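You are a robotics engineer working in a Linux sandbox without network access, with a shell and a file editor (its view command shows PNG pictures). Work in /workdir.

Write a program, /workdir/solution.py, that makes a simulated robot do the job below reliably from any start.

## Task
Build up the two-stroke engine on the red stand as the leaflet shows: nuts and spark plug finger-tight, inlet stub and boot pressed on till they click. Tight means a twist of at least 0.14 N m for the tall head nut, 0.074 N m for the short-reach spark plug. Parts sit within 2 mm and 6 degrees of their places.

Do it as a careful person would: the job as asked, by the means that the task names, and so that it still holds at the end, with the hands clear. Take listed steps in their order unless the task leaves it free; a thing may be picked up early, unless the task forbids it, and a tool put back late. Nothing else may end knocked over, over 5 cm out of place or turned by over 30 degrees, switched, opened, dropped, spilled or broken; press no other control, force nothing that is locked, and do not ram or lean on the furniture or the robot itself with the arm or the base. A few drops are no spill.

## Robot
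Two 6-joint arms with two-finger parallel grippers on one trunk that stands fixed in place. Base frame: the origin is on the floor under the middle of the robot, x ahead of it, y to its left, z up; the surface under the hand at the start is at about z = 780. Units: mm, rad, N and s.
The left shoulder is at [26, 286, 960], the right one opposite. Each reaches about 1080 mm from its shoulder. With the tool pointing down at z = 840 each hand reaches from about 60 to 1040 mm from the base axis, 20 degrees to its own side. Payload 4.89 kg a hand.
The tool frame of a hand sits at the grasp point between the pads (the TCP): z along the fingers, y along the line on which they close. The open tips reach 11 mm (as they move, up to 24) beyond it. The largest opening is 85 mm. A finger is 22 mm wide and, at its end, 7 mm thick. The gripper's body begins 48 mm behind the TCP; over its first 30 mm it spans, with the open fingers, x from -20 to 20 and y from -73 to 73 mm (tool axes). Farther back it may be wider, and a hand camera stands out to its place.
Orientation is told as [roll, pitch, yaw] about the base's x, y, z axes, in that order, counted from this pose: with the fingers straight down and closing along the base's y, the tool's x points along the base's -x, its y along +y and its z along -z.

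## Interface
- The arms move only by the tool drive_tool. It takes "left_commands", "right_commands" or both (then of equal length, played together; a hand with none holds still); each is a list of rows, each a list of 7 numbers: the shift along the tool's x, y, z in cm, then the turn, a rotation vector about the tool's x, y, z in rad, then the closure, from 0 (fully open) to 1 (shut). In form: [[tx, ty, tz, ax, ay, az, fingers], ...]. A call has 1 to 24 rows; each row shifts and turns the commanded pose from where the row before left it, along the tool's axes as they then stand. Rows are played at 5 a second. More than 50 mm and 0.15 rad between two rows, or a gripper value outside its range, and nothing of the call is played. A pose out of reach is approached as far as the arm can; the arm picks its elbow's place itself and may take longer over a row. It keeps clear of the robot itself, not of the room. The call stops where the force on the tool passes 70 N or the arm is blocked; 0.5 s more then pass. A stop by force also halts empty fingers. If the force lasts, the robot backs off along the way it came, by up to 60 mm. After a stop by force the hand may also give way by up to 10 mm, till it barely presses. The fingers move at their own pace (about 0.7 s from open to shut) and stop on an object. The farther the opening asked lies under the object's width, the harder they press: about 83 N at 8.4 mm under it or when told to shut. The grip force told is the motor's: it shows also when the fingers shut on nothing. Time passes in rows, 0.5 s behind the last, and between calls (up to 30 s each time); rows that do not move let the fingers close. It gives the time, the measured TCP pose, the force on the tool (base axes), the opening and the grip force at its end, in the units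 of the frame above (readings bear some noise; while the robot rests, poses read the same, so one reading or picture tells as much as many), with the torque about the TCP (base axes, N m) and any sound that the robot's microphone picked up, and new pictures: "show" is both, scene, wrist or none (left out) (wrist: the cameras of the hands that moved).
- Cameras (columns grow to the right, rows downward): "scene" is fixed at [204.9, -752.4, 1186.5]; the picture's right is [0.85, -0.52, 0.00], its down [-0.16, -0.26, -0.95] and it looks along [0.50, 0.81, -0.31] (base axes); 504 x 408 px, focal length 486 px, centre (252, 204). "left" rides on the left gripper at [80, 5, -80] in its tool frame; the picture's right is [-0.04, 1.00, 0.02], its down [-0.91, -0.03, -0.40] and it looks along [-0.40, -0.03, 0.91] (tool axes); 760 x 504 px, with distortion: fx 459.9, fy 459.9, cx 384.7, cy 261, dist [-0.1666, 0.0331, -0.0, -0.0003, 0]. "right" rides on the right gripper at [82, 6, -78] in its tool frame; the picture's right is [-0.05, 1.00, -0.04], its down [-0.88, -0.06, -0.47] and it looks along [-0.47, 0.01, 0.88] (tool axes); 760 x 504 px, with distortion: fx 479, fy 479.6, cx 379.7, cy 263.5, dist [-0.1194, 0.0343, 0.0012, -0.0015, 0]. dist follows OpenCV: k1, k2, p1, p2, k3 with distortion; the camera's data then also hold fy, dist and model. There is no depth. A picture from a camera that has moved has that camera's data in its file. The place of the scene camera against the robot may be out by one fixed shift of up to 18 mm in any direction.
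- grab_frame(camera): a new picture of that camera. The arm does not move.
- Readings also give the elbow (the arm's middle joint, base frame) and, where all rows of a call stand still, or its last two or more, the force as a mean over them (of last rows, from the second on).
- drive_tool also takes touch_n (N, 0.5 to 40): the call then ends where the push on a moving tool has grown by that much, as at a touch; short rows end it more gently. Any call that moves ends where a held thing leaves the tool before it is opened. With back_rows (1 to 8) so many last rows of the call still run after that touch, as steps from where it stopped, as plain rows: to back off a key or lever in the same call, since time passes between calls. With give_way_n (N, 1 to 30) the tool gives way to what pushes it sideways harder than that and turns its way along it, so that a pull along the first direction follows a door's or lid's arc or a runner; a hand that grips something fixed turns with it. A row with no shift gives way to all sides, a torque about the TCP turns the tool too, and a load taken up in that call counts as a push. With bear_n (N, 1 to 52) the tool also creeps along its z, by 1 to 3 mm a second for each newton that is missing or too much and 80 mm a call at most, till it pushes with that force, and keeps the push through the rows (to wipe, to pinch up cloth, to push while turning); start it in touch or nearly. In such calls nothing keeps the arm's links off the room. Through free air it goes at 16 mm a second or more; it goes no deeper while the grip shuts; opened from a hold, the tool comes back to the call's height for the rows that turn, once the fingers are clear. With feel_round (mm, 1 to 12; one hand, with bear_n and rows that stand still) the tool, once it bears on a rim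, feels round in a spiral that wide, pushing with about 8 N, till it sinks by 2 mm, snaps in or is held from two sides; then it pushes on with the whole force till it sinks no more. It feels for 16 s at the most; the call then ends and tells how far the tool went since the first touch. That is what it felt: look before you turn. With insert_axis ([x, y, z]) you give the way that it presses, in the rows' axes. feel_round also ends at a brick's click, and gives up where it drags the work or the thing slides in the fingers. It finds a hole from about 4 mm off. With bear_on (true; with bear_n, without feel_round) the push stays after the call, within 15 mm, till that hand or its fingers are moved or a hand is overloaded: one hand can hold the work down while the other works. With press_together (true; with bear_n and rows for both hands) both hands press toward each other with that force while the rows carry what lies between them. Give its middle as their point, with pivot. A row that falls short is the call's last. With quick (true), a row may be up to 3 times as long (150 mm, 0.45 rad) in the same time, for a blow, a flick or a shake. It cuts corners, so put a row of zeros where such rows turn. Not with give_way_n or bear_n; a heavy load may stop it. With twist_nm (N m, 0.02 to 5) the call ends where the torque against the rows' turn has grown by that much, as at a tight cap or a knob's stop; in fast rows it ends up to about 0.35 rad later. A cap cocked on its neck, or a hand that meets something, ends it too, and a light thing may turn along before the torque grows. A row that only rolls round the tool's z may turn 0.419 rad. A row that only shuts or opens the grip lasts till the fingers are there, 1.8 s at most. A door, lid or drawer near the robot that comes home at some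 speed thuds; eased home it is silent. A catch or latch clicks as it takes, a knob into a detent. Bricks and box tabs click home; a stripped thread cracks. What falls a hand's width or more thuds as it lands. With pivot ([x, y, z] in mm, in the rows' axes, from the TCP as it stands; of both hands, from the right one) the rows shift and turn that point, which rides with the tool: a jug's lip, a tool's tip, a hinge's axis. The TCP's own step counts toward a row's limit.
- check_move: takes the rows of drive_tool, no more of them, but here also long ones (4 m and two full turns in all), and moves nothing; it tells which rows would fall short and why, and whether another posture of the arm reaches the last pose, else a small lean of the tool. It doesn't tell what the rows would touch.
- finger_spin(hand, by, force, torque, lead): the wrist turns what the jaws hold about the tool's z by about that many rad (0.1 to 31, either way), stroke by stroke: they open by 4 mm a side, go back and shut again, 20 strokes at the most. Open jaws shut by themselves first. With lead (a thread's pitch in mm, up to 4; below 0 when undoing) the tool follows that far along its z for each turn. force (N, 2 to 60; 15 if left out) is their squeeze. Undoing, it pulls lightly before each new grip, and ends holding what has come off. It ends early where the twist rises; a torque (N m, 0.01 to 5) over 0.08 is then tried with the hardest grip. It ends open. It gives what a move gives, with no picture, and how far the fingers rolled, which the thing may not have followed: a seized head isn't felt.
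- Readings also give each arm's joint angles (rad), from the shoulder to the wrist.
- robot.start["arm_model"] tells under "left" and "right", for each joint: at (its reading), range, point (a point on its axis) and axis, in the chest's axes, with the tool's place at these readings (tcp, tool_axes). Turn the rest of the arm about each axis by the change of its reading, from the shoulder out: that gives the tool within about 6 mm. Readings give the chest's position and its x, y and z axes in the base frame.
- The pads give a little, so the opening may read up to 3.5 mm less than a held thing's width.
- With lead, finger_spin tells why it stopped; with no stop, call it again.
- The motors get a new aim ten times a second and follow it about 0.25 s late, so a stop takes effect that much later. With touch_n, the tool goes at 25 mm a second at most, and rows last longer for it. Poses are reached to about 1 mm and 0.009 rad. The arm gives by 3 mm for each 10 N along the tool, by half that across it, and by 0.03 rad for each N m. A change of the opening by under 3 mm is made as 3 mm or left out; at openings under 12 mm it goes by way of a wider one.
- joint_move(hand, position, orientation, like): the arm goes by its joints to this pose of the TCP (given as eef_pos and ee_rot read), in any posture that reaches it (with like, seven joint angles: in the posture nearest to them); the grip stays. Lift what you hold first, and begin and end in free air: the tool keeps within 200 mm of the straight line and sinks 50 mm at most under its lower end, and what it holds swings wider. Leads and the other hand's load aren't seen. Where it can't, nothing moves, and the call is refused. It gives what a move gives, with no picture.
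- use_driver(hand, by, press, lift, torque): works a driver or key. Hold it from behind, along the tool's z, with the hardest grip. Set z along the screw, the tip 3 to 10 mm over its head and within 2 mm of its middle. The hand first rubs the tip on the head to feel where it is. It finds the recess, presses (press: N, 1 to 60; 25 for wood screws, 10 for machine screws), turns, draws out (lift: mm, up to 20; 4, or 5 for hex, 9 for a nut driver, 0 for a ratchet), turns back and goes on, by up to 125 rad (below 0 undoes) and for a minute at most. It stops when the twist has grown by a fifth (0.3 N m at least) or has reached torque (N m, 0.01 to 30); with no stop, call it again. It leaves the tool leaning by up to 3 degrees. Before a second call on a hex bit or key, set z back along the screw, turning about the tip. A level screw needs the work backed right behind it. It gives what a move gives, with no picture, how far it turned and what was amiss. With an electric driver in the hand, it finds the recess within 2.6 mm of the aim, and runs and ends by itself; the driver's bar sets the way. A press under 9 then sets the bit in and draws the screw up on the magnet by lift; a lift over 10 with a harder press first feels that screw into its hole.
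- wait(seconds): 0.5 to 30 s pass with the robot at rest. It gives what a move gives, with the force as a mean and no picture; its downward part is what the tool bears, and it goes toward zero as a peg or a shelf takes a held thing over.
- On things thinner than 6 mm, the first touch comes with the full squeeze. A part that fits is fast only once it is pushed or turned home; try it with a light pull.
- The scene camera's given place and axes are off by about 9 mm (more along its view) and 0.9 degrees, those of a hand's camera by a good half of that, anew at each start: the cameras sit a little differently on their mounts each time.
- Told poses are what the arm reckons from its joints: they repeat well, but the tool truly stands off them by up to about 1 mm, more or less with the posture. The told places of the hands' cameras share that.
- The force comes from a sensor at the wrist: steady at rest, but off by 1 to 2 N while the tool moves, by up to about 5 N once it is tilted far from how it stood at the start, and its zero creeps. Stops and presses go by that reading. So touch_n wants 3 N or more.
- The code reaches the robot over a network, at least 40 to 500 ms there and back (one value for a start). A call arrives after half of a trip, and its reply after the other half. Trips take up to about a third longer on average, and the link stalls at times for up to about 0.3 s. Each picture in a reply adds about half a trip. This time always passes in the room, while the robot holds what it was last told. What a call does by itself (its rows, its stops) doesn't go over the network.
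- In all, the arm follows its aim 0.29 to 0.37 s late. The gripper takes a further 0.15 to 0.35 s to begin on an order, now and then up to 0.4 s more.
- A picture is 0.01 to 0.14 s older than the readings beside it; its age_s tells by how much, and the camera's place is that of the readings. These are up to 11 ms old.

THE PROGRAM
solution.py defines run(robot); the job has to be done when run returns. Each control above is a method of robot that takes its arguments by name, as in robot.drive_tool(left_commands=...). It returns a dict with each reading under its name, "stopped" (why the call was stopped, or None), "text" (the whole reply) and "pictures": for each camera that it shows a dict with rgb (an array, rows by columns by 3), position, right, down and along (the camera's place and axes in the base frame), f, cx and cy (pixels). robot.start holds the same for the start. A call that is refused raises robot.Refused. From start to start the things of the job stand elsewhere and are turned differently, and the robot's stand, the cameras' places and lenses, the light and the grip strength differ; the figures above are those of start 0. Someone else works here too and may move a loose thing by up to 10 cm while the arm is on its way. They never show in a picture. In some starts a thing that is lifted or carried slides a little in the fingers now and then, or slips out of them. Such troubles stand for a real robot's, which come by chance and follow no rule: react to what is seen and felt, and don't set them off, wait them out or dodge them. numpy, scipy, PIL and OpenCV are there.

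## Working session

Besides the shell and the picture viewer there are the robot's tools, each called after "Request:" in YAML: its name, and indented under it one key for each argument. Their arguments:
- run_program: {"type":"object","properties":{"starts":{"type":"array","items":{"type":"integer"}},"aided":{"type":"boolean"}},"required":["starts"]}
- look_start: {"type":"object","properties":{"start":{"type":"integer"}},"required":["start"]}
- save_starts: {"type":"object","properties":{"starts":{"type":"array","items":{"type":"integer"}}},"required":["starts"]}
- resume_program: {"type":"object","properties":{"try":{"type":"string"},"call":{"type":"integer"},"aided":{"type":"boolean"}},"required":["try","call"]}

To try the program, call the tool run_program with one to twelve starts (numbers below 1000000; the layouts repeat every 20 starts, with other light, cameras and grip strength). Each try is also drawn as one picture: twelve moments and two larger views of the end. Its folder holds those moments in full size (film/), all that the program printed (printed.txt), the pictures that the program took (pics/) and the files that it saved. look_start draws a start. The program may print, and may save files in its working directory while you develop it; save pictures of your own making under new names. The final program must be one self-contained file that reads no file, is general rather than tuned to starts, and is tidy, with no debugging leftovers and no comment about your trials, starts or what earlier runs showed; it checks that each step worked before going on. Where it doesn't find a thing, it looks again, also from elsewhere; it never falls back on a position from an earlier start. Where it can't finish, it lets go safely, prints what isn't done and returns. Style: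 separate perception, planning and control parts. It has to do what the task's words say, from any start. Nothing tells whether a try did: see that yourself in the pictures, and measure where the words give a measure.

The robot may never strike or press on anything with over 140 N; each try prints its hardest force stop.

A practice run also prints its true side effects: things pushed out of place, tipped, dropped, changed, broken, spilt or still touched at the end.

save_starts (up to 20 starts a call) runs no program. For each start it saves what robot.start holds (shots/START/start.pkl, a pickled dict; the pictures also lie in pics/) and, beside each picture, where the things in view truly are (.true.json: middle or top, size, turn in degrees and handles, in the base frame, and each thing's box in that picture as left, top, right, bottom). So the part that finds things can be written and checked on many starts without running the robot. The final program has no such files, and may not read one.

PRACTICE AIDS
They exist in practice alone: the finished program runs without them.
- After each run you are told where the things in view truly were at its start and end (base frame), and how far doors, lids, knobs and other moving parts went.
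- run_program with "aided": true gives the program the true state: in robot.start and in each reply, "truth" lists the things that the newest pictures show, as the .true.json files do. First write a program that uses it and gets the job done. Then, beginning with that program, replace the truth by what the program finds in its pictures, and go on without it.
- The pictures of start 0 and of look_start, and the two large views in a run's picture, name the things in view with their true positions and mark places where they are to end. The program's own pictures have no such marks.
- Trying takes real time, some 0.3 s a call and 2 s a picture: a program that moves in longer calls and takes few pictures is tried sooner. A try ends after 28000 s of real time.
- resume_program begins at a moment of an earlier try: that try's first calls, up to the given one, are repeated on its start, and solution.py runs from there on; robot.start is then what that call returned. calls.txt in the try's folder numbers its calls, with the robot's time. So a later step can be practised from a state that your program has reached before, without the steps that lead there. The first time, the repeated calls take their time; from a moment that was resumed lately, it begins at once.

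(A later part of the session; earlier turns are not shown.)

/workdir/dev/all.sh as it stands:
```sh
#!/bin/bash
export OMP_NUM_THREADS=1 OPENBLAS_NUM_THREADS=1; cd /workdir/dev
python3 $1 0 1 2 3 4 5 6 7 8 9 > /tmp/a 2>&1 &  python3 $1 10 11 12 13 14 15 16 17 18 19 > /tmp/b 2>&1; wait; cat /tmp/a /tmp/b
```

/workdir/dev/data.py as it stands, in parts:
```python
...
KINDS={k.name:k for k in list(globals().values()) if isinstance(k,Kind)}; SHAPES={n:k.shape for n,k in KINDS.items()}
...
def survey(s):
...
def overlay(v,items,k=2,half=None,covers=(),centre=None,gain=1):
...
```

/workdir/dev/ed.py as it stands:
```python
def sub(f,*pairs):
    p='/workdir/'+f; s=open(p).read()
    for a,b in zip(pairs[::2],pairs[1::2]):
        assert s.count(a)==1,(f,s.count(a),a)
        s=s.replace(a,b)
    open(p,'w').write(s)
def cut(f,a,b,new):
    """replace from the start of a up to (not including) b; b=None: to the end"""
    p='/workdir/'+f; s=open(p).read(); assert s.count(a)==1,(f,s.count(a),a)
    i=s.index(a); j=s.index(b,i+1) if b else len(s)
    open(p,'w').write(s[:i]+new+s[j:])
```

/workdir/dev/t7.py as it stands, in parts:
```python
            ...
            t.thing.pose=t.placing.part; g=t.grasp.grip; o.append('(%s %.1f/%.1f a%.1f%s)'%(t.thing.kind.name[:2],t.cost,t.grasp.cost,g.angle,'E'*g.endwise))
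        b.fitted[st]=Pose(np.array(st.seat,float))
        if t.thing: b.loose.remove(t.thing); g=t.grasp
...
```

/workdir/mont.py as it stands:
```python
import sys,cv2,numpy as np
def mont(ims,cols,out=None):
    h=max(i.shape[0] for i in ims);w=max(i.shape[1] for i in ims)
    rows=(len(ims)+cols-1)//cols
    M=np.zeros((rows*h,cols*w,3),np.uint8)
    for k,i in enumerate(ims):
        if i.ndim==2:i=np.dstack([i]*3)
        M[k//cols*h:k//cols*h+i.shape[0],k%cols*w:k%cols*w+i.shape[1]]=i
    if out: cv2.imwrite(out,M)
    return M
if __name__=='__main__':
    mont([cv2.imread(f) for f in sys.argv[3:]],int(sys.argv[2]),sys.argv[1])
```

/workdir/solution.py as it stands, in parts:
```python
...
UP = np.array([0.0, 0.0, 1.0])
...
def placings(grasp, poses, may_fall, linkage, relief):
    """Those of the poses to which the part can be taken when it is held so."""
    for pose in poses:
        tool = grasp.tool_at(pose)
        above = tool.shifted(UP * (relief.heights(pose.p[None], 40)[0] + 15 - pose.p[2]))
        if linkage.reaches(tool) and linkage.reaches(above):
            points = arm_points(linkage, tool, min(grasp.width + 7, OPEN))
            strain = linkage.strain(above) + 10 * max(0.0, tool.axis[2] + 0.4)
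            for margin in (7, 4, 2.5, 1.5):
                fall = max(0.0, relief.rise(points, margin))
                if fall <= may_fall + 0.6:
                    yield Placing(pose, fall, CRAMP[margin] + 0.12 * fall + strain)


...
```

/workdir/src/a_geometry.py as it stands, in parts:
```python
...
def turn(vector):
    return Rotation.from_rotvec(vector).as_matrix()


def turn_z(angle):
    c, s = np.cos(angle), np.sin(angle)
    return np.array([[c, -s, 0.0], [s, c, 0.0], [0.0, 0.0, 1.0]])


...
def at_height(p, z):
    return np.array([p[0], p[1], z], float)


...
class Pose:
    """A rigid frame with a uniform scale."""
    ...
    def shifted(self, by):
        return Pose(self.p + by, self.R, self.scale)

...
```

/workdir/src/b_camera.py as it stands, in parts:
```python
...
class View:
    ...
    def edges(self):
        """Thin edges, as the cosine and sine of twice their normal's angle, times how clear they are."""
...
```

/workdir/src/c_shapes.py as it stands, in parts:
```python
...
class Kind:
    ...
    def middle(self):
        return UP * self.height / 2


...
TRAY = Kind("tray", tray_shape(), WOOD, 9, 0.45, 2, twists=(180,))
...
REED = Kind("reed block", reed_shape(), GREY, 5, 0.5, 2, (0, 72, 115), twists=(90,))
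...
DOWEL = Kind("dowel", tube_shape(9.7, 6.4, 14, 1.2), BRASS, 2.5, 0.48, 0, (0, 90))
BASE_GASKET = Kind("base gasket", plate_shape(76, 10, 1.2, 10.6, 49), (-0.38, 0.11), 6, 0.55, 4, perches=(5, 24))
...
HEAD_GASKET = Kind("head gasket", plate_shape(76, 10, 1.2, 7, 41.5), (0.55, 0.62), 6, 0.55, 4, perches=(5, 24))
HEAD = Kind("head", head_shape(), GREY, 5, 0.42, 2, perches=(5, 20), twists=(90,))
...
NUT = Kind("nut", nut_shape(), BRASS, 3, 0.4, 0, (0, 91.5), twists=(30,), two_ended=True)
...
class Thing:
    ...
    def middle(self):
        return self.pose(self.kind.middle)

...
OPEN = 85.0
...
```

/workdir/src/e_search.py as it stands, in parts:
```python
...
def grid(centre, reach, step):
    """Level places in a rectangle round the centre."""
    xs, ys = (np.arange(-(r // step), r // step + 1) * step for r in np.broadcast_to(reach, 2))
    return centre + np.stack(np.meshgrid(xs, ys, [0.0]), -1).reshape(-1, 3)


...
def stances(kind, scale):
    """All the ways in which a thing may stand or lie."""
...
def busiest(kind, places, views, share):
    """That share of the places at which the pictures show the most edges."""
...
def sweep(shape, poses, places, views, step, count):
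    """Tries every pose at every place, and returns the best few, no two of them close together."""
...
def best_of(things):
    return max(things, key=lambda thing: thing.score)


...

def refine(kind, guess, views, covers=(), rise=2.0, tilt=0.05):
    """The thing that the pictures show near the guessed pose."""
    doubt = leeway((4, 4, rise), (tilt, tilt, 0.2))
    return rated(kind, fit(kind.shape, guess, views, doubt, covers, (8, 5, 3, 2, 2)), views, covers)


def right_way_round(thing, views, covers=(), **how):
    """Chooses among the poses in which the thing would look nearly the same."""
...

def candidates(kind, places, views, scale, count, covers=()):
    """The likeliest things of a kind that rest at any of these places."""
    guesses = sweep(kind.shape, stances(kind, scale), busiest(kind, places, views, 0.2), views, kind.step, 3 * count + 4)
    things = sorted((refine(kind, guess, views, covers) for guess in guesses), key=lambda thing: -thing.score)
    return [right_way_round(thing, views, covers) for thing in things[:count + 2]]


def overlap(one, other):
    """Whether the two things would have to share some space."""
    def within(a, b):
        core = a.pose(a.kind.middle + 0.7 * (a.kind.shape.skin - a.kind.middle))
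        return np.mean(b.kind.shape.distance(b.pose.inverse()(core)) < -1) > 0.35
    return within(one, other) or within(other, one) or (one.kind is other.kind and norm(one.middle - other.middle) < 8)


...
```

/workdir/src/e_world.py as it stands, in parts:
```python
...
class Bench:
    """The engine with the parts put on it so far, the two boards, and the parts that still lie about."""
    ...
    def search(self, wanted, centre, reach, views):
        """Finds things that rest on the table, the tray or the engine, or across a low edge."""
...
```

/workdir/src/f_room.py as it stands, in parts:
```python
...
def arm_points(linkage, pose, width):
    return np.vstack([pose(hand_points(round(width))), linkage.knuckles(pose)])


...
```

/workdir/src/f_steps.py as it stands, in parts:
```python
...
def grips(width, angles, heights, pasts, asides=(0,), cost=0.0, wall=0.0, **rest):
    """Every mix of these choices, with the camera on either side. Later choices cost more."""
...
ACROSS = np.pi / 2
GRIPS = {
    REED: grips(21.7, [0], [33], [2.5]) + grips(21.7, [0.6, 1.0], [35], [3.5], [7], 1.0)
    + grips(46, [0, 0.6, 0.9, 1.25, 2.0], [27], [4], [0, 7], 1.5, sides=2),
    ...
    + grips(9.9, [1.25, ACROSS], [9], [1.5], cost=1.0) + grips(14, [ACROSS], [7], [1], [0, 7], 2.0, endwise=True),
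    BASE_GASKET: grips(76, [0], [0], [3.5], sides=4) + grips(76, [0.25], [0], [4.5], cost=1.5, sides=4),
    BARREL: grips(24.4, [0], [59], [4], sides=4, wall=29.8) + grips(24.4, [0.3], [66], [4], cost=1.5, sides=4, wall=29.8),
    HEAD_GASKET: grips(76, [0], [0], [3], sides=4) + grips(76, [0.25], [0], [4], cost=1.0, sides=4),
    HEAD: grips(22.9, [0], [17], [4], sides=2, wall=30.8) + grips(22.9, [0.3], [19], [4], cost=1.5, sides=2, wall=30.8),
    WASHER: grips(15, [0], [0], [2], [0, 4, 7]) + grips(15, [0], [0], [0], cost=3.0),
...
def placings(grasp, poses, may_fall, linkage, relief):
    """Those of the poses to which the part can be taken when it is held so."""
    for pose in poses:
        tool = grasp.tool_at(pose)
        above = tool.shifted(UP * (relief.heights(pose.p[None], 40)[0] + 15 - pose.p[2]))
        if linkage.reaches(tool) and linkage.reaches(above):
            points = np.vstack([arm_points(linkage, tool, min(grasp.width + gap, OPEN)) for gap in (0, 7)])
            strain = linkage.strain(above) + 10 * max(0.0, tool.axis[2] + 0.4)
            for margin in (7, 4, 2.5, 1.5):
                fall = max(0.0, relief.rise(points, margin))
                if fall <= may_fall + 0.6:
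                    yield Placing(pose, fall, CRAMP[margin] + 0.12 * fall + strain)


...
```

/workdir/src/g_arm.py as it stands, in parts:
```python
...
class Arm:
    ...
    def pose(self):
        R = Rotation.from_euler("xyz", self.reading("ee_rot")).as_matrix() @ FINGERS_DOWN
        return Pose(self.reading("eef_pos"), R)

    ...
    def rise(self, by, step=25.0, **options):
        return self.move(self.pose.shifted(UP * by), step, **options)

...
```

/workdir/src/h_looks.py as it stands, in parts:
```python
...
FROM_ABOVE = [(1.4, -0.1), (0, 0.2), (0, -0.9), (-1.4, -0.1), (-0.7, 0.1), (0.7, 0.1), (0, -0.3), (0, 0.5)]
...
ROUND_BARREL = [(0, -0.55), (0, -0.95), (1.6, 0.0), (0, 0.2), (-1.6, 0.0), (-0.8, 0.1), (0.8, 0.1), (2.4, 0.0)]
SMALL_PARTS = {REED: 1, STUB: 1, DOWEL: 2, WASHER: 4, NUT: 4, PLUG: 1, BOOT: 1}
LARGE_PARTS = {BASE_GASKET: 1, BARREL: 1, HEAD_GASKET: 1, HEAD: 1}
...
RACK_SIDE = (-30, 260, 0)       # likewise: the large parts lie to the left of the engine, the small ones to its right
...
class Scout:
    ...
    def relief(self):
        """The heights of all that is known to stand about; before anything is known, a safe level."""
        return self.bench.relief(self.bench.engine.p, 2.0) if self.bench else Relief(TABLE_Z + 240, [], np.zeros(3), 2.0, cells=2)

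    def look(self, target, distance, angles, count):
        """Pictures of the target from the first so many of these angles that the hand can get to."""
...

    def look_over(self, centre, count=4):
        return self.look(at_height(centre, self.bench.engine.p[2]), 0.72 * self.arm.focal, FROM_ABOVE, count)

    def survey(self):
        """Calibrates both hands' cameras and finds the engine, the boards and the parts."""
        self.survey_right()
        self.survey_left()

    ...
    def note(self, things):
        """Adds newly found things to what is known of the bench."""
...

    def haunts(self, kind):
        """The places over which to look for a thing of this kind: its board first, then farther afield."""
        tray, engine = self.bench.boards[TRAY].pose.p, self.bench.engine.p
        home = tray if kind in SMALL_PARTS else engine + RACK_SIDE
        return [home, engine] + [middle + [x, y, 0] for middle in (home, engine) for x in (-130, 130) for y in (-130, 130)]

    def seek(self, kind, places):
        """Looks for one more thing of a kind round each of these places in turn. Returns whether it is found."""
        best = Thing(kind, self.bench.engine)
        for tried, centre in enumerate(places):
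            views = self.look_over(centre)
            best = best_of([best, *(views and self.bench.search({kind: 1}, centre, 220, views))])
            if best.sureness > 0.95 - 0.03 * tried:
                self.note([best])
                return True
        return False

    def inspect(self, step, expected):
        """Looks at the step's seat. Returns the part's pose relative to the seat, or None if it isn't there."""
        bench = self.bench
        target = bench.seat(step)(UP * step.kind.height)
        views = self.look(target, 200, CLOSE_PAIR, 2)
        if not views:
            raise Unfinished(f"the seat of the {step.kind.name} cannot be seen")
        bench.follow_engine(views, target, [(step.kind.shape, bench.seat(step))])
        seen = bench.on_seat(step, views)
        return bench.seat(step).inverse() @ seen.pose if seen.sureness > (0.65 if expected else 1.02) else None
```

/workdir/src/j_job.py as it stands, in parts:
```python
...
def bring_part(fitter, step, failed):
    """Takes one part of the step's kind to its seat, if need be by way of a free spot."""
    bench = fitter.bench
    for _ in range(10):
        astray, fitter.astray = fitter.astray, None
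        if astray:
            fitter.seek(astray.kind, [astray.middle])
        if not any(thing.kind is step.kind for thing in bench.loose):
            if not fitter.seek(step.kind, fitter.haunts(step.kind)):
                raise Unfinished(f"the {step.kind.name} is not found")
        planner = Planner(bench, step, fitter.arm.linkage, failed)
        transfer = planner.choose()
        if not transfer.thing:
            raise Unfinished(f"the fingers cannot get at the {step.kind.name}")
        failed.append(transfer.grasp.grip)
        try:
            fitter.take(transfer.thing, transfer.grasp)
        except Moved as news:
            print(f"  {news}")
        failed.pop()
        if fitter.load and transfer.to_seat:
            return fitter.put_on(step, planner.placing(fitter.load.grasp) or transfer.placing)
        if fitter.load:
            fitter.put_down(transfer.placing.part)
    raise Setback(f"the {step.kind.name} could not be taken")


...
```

```bash
cd /workdir/dev && sed -i 's/        b.fitted\[st\]=Pose(np.array(st.seat,float))/        if st.kind in PRESSES and not Planner(b,st,lk).pressing(): o.append("nopress:"+st.kind.name[:6])\n&/' t7.py && time ./all.sh t7.py; cat > t17.py <<'E'
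from data import *
ims=[]
for s,k,j,side in ((5,'head',0,'left'),(1,'head',0,'left'),(9,'dowel',0,'right'),(9,'dowel',1,'right'),(19,'nut',3,'right')):
    V,T=survey(s); V=[v for v in V if v.side==side and v.tag=='board']
    F=[Pose(p,R,sc) for n,p,R,sc,c in pickle.load(open(f'cal/f{s}.pkl','rb')) if n==k][j]
    print(s,k,F.p,np.degrees([F.yaw,F.tilt]),[(t['centre'],t['yaw'],t['tilt']) for t in T if t['name'][:4]=={'head':'cyli','dowel':'holl','nut':'tall'}[k]])
    ims.append(np.hstack([overlay(v,[(k,F)],1.3 if k=='head' else 2,110) for v in V[:5]]+[np.zeros((220,220,3),np.uint8)]*(5-len(V[:5]))))
cv2.imwrite('../v/a.png',np.vstack(ims))
E
python3 t17.py
```

```text
0 dowel[5.4/1.0 f20 a0.00] dowel[NONE] nut[3.1/2.3 f0 a1.07] t 16
1 dowel[5.3/1.0 f19 a0.00] dowel[5.6/1.3 f19 a0.00] head g[1.9/1.2 f5 a0.25] (nu 5.7/2.1 a-2.1) (bo 4.4/1.8 a-1.6) t 30
2 nut[3.8/3.5 f0 a1.07] (nu 4.6/1.7 a2.1) (nu 5.2/2.2 a1.6E) t 21
3 dowel[5.3/1.0 f19 a0.00] dowel[5.3/1.0 f19 a0.00] (nu 4.8/1.3 a1.6) (nu 5.6/2.2 a-1.6E) t 26
4 dowel[4.3/0.4 f16 a0.50] dowel[5.5/1.4 f16 a0.50] (nu 4.8/1.8 a1.6E) (bo 4.3/2.1 a1.6E) t 20
5 dowel[5.3/1.0 f19 a0.00] dowel[5.5/1.5 f16 a0.00] (nu 5.7/2.2 a-1.6E) t 24
6 dowel[5.3/1.0 f19 a0.00] dowel[5.3/1.0 f19 a0.00] (nu 5.3/1.9 a1.6E) (nu 5.3/1.8 a1.6E) (bo 4.3/1.9 a1.6) t 31
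7 washer[6.3/5.0 f5 a0.00] (nu 5.2/2.1 a1.6E) (nu 5.3/2.3 a1.6E) boot[3.8/3.8 f0 a1.07] t 19
8 nut[3.5/1.6 f0 a1.25] t 11
9 dowel[NONE] nut[3.2/3.2 f0 a1.07] t 14
10 (re 6.5/3.0 a1.2) dowel[4.0/0.0 f17 a0.50] (nu 4.6/1.6 a2.1) (nu 5.0/2.1 a-1.6E) (nu 3.9/1.1 a1.6) t 24
11 dowel[5.5/1.0 f21 a0.00] dowel[5.5/1.0 f21 a0.00] (nu 5.7/2.3 a2.1) (nu 7.1/3.6 a1.6) t 32
12 dowel[5.4/1.0 f20 a0.00] dowel[6.9/1.5 f17 a0.00] (nu 4.5/1.0 a1.6) (nu 5.5/2.0 a1.6) (nu 5.5/1.9 a2.1) (bo 4.5/1.9 a1.6) t 37
13 dowel[5.2/1.0 f18 a0.00] dowel[5.5/1.3 f18 a0.00] head g[1.9/1.2 f5 a0.25] (nu 5.7/2.3 a1.6E) (nu 6.8/3.2 a1.6E) t 27
14 dowel[5.5/1.0 f21 a0.00] dowel[5.5/1.0 f21 a0.00] head g[1.9/1.3 f5 a-0.25] (bo 4.4/2.0 a1.6E) t 24
15 (nu 5.7/2.7 a1.6E) boot[3.6/3.6 f0 a1.07] t 13
16 dowel[3.2/1.0 f0 a0.50] dowel[7.1/1.9 f27 a0.00] (nu 5.3/2.3 a1.6E) (nu 16.9/14.0 a1.6) t 22
17 dowel[4.3/0.1 f17 a0.50] base g[4.6/0.0 f10 a0.00] barrel[2.4/2.4 f0 a0.30] head g[NONE] head[1.9/1.6 f0 a0.30] nut[3.6/3.3 f0 a1.07] t 11
18 (nu 5.0/2.0 a1.6E) (sp 5.1/3.0 a1.6E) t 15
19 dowel[4.3/0.0 f17 a0.50] nut[4.1/3.8 f0 a1.07] t 11
5 head [751.61 294.14 805.61] [27.63  0.  ] [([755.0, 292.0, 818.0], 22.0, 0)]
1 head [446.58 416.76 806.48] [97.72  0.  ] [([452.0, 417.0, 813.0], -82.0, 0)]
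9 dowel [537.41 -66.34 787.81] [1.1 0. ] [([538.0, -67.0, 794.0], -12.0, 0), ([442.0, -107.0, 794.0], 149.0, 0)]
9 dowel [ 442.   -106.76  787.81] [0.23 0.  ] [([538.0, -67.0, 794.0], -12.0, 0), ([442.0, -107.0, 794.0], 149.0, 0)]
19 nut [ 564.45 -413.91  802.16] [-6.32  0.  ] [([641.0, -405.0, 800.0], -111.0, 90), ([783.0, -437.0, 800.0], 175.0, 90), ([548.0, -440.0, 800.0], -67.0, 90), ([535.0, -266.0, 800.0], -153.0, 90)]
real	3m40.309s
user	7m3.403s
sys	0m6.225s
```

View /workdir/v/a.png

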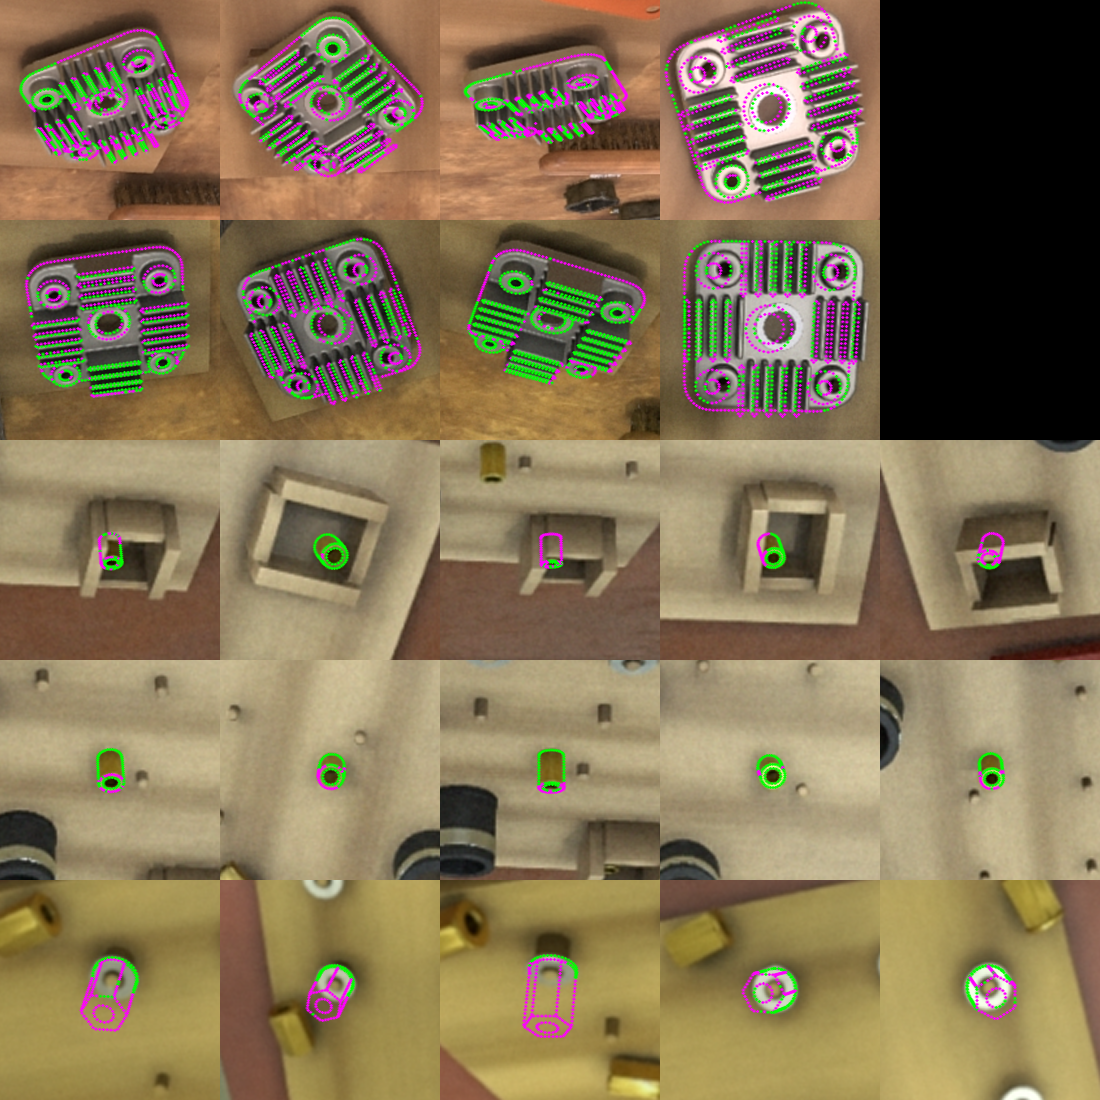

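```bash
cd /workdir/dev
python3 - <<'E'
from ed import *
sub('src/f_steps.py','''            points = np.vstack([arm_points(linkage, tool, min(grasp.width + gap, OPEN)) for gap in (0, 7)])
''','''            points = arm_points(linkage, tool, min(grasp.width + 7, OPEN))
            least = max(0.0, relief.rise(arm_points(linkage, tool, grasp.width)))
''','fall = max(0.0, relief.rise(points, margin))','fall = max(least, relief.rise(points, margin))',
'''    BASE_GASKET: grips(76, [0], [0], [3.5], sides=4) + grips(76, [0.25], [0], [4.5], cost=1.5, sides=4),''',
'''    BASE_GASKET: GASKET_GRIPS,''','''    HEAD_GASKET: grips(76, [0], [0], [3], sides=4) + grips(76, [0.25], [0], [4], cost=1.0, sides=4),''','''    HEAD_GASKET: GASKET_GRIPS,''',
'''GRIPS = {
    REED''','''GASKET_GRIPS = (grips(76, [0], [0], [3.2], sides=4) + grips(76, [0.25, 0.45], [0], [4], cost=1.5, sides=4)
                + grips(76, [0], [0], [0], cost=6.0, sides=4))
GRIPS = {
    REED''','grips(24.4, [0.3], [66]','grips(24.4, [0.3, 0.45], [66]','grips(22.9, [0.3], [19]','grips(22.9, [0.3, 0.45], [19]')
sub('src/e_search.py','''def candidates(''','''def polished(thing, views, covers):
    """The thing after a finer search round about, which sets a fit right that has latched onto the wrong edges."""
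    kind = thing.kind
    poses = [Pose(UP * z, turn_z(yaw)) @ thing.pose.shifted(-thing.middle)
             for z in (-6, -3, 0, 3, 6) for yaw in (-0.12, -0.06, 0, 0.06, 0.12)]
    guesses = sweep(kind.shape, poses, grid(thing.middle, 9, 1.5), views, 2, 3)
    return best_of([thing] + [refine(kind, guess, views, covers, reaches=(3, 2, 2, 2)) for guess in guesses])


def candidates(''','''    return [right_way_round(thing, views, covers) for thing in things[:count + 2]]''','''    things = [right_way_round(thing, views, covers) for thing in things[:count + 2]]
    return [right_way_round(polished(thing, views, covers), views, covers) if kind.folds else thing for thing in things]''',
'rise=2.0, tilt=0.05):','rise=2.0, tilt=0.05, reaches=(8, 5, 3, 2, 2)):','doubt, covers, (8, 5, 3, 2, 2))','doubt, covers, reaches)')
E
cat > t18.py <<'E'
from data import *
import data
_c=data.candidates
def c(k,*a):
    r=_c(k,*a); print('  ',k.name,[(t.middle.round().tolist(),round(t.score,2),round(np.degrees(t.pose.tilt))) for t in r]); return r
data.candidates=c
for s,k in ((5,HEAD),(1,HEAD),(10,REED),(0,DOWEL),(19,NUT),(4,NUT),(18,DOWEL)):
    V,T=survey(s); E,Y=[Pose(*x) for x in pickle.load(open(f'cal/w{s}.pkl','rb'))]; b=Bench(E)
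    F=[Thing(KINDS[n],Pose(p,R,kk),c) for n,p,R,kk,c in pickle.load(open(f'cal/f{s}.pkl','rb'))]; b.boards[TRAY]=F[-1]
    V=[v for v in V if v.tag=='board' and v.side==('left' if k is HEAD else 'right')]; t=time.time()
    print(s,[(t['centre'],t['tilt']) for t in T if t['name'][:4]=={HEAD:'cyli',DOWEL:'holl',NUT:'tall',REED:'reed'}[k]])
    b.search({k:{**SMALL_PARTS,**LARGE_PARTS}[k]},*((E.p+RACK_SIDE,(240,170)) if k is HEAD else (F[-1].pose.p,210)),V); print('  t',round(time.time()-t))
E
python3 t18.py
```

```text
5 [([755.0, 292.0, 818.0], 0)]
   head [([755.0, 293.0, 816.0], 0.61, 0), ([761.0, 293.0, 807.0], 0.45, 1), ([764.0, 114.0, 822.0], 0.25, 1)]
  t 7
1 [([452.0, 417.0, 813.0], 0)]
   head [([452.0, 418.0, 813.0], 0.68, 1), ([452.0, 418.0, 812.0], 0.64, 3), ([487.0, 314.0, 813.0], 0.22, 2)]
  t 7
10 [([640.0, -91.0, 797.0], 74)]
   reed block [([639.0, -92.0, 795.0], 0.51, 74), ([639.0, -90.0, 798.0], 0.38, 68), ([644.0, -151.0, 805.0], 0.31, 1)]
  t 5
0 [([523.0, -208.0, 795.0], 0), ([731.0, -113.0, 795.0], 0)]
   dowel [([523.0, -208.0, 795.0], 0.74, 0), ([604.0, -114.0, 795.0], 0.35, 0), ([756.0, -248.0, 795.0], 0.37, 110), ([699.0, -229.0, 800.0], 0.23, 90)]
  t 2
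19 [([641.0, -405.0, 800.0], 90), ([783.0, -437.0, 800.0], 90), ([548.0, -440.0, 800.0], 90), ([535.0, -266.0, 800.0], 90)]
   nut [([641.0, -405.0, 800.0], 0.48, 89), ([783.0, -436.0, 802.0], 0.38, 73), ([787.0, -438.0, 796.0], 0.33, 112), ([534.0, -266.0, 800.0], 0.38, 89), ([565.0, -414.0, 811.0], 0.26, 1), ([746.0, -414.0, 812.0], 0.26, 91)]
  t 3
4 [([648.0, -252.0, 797.0], 90), ([648.0, -310.0, 797.0], 90), ([562.0, -391.0, 797.0], 90), ([736.0, -417.0, 797.0], 90)]
   nut [([734.0, -420.0, 794.0], 0.36, 93), ([648.0, -252.0, 796.0], 0.46, 88), ([648.0, -310.0, 797.0], 0.41, 90), ([562.0, -391.0, 797.0], 0.44, 89), ([750.0, -392.0, 806.0], 0.31, 74), ([695.0, -294.0, 797.0], 0.28, 92)]
  t 3
18 [([739.0, -261.0, 788.0], 0), ([621.0, -112.0, 788.0], 0)]
   dowel [([622.0, -111.0, 788.0], 0.66, 1), ([739.0, -261.0, 788.0], 0.43, 0), ([602.0, -144.0, 786.0], 0.35, 90), ([580.0, -255.0, 793.0], 0.25, 1)]
  t 2
```

```bash
cd /workdir/dev && python3 - <<'E'
from ed import *
cut('src/e_search.py','def candidates(','def overlap','''def candidates(kind, places, views, scale, count, covers=()):
    """The likeliest things of a kind that rest at any of these places."""
    places = busiest(kind, places, views, 0.3)
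    guesses = sweep(kind.shape, stances(kind, scale), places, views, kind.step, 6 * count + round(150 / kind.radius) + 2)
    things = sorted((refine(kind, guess, views, covers) for guess in guesses), key=lambda thing: -thing.score)
    things = [right_way_round(thing, views, covers) for thing in things[:count + 2]]
    return [right_way_round(polished(thing, views, covers), views, covers) for thing in things]


''')
cut('src/h_looks.py','    def haunts','    def inspect','''    def haunts(self, kind):
        """Where to look for a thing of this kind, as centres and reaches: its board first, then farther afield."""
        tray, engine = self.bench.boards[TRAY].pose.p, self.bench.engine.p
        home = tray if kind in SMALL_PARTS else engine + RACK_SIDE
        corners = np.array([(-1, -1, 0), (1, -1, 0), (1, 1, 0), (-1, 1, 0)])
        return ([(home, 220), (engine, 220)] + [(home + 65 * corner, 150) for corner in corners]
                + [(middle + 150 * corner, 220) for middle in (home, engine) for corner in corners])

    def seek(self, kind, haunts):
        """Looks for one more thing of a kind in each of these places in turn. Returns whether it is found."""
        best = Thing(kind, self.bench.engine)
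        for tried, (centre, reach) in enumerate(haunts):
            views = self.look_over(centre, reach)
            best = best_of([best, *(views and self.bench.search({kind: 1}, centre, reach, views))])
            if best.sureness > 0.95 - 0.02 * tried:
                self.note([best])
                return True
        return False

''')
cut('src/h_looks.py','    def look_over','    def survey(','''    def look_over(self, centre, reach=220):
        """Pictures from four sides of the bench round a centre."""
        return self.look(at_height(centre, self.bench.engine.p[2]), reach * self.arm.focal / 305, FROM_ABOVE, 4)

''')
sub('src/j_job.py','[astray.middle])','[(astray.middle, 200)])')
E
python3 t18.py | cut -c1-250
```

```text
5 [([755.0, 292.0, 818.0], 0)]
   head [([755.0, 293.0, 816.0], 0.61, 0), ([761.0, 293.0, 807.0], 0.45, 1), ([756.0, 292.0, 809.0], 0.46, 1)]
  t 8
1 [([452.0, 417.0, 813.0], 0)]
   head [([452.0, 418.0, 813.0], 0.68, 1), ([452.0, 418.0, 812.0], 0.64, 3), ([447.0, 417.0, 820.0], 0.35, 2)]
  t 8
10 [([640.0, -91.0, 797.0], 74)]
   reed block [([639.0, -92.0, 795.0], 0.51, 74), ([639.0, -90.0, 798.0], 0.38, 68), ([644.0, -75.0, 801.0], 0.32, 115)]
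  t 6
0 [([523.0, -208.0, 795.0], 0), ([731.0, -113.0, 795.0], 0)]
   dowel [([523.0, -208.0, 795.0], 0.74, 0), ([731.0, -114.0, 795.0], 0.48, 0), ([664.0, -279.0, 791.0], 0.47, 1), ([608.0, -122.0, 795.0], 0.39, 89)]
  t 5
19 [([641.0, -405.0, 800.0], 90), ([783.0, -437.0, 800.0], 90), ([548.0, -440.0, 800.0], 90), ([535.0, -266.0, 800.0], 90)]
   nut [([641.0, -405.0, 800.0], 0.48, 89), ([783.0, -437.0, 801.0], 0.45, 94), ([790.0, -440.0, 790.0], 0.35, 68), ([535.0, -265.0, 800.0], 0.5, 91), ([704.0, -278.0, 815.0], 0.28, 90), ([565.0, -414.0, 811.0], 0.26, 1)]
  t 7
4 [([648.0, -252.0, 797.0], 90), ([648.0, -310.0, 797.0], 90), ([562.0, -391.0, 797.0], 90), ([736.0, -417.0, 797.0], 90)]
   nut [([734.0, -420.0, 794.0], 0.36, 93), ([785.0, -211.0, 794.0], 0.42, 178), ([648.0, -252.0, 796.0], 0.46, 88), ([648.0, -310.0, 797.0], 0.41, 90), ([562.0, -391.0, 797.0], 0.45, 88), ([647.0, -252.0, 797.0], 0.44, 76)]
  t 7
18 [([739.0, -261.0, 788.0], 0), ([621.0, -112.0, 788.0], 0)]
   dowel [([622.0, -111.0, 788.0], 0.67, 1), ([622.0, -111.0, 788.0], 0.67, 1), ([739.0, -261.0, 787.0], 0.43, 1), ([601.0, -143.0, 787.0], 0.39, 91)]
  t 5
```

```bash
cd /workdir; ls; wc -l src/*.py; cat mk.sh; cat dev/x2.py
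```

```text
__pycache__
dev
mk.sh
mont.py
pics
runs
shots
solution.py
src
start0
tab.py
tab2.py
v
  112 src/a_geometry.py
  154 src/b_camera.py
  299 src/c_shapes.py
  100 src/d_fit.py
  194 src/e_search.py
  134 src/e_world.py
   61 src/f_plan.py
   77 src/f_room.py
  273 src/f_steps.py
  132 src/g_arm.py
  162 src/h_looks.py
  214 src/i_hands.py
   76 src/j_job.py
 1988 total
#!/bin/bash
# mk.sh            -> the final program;  mk.sh dev/x.py ... -> library + helpers + experiment
cd /workdir
if [ $# = 0 ]; then cat src/*.py > solution.py; else cat src/*.py dev/dbg.py "$@" > solution.py; fi
python3 -m py_compile solution.py
STOP_AT=99
```

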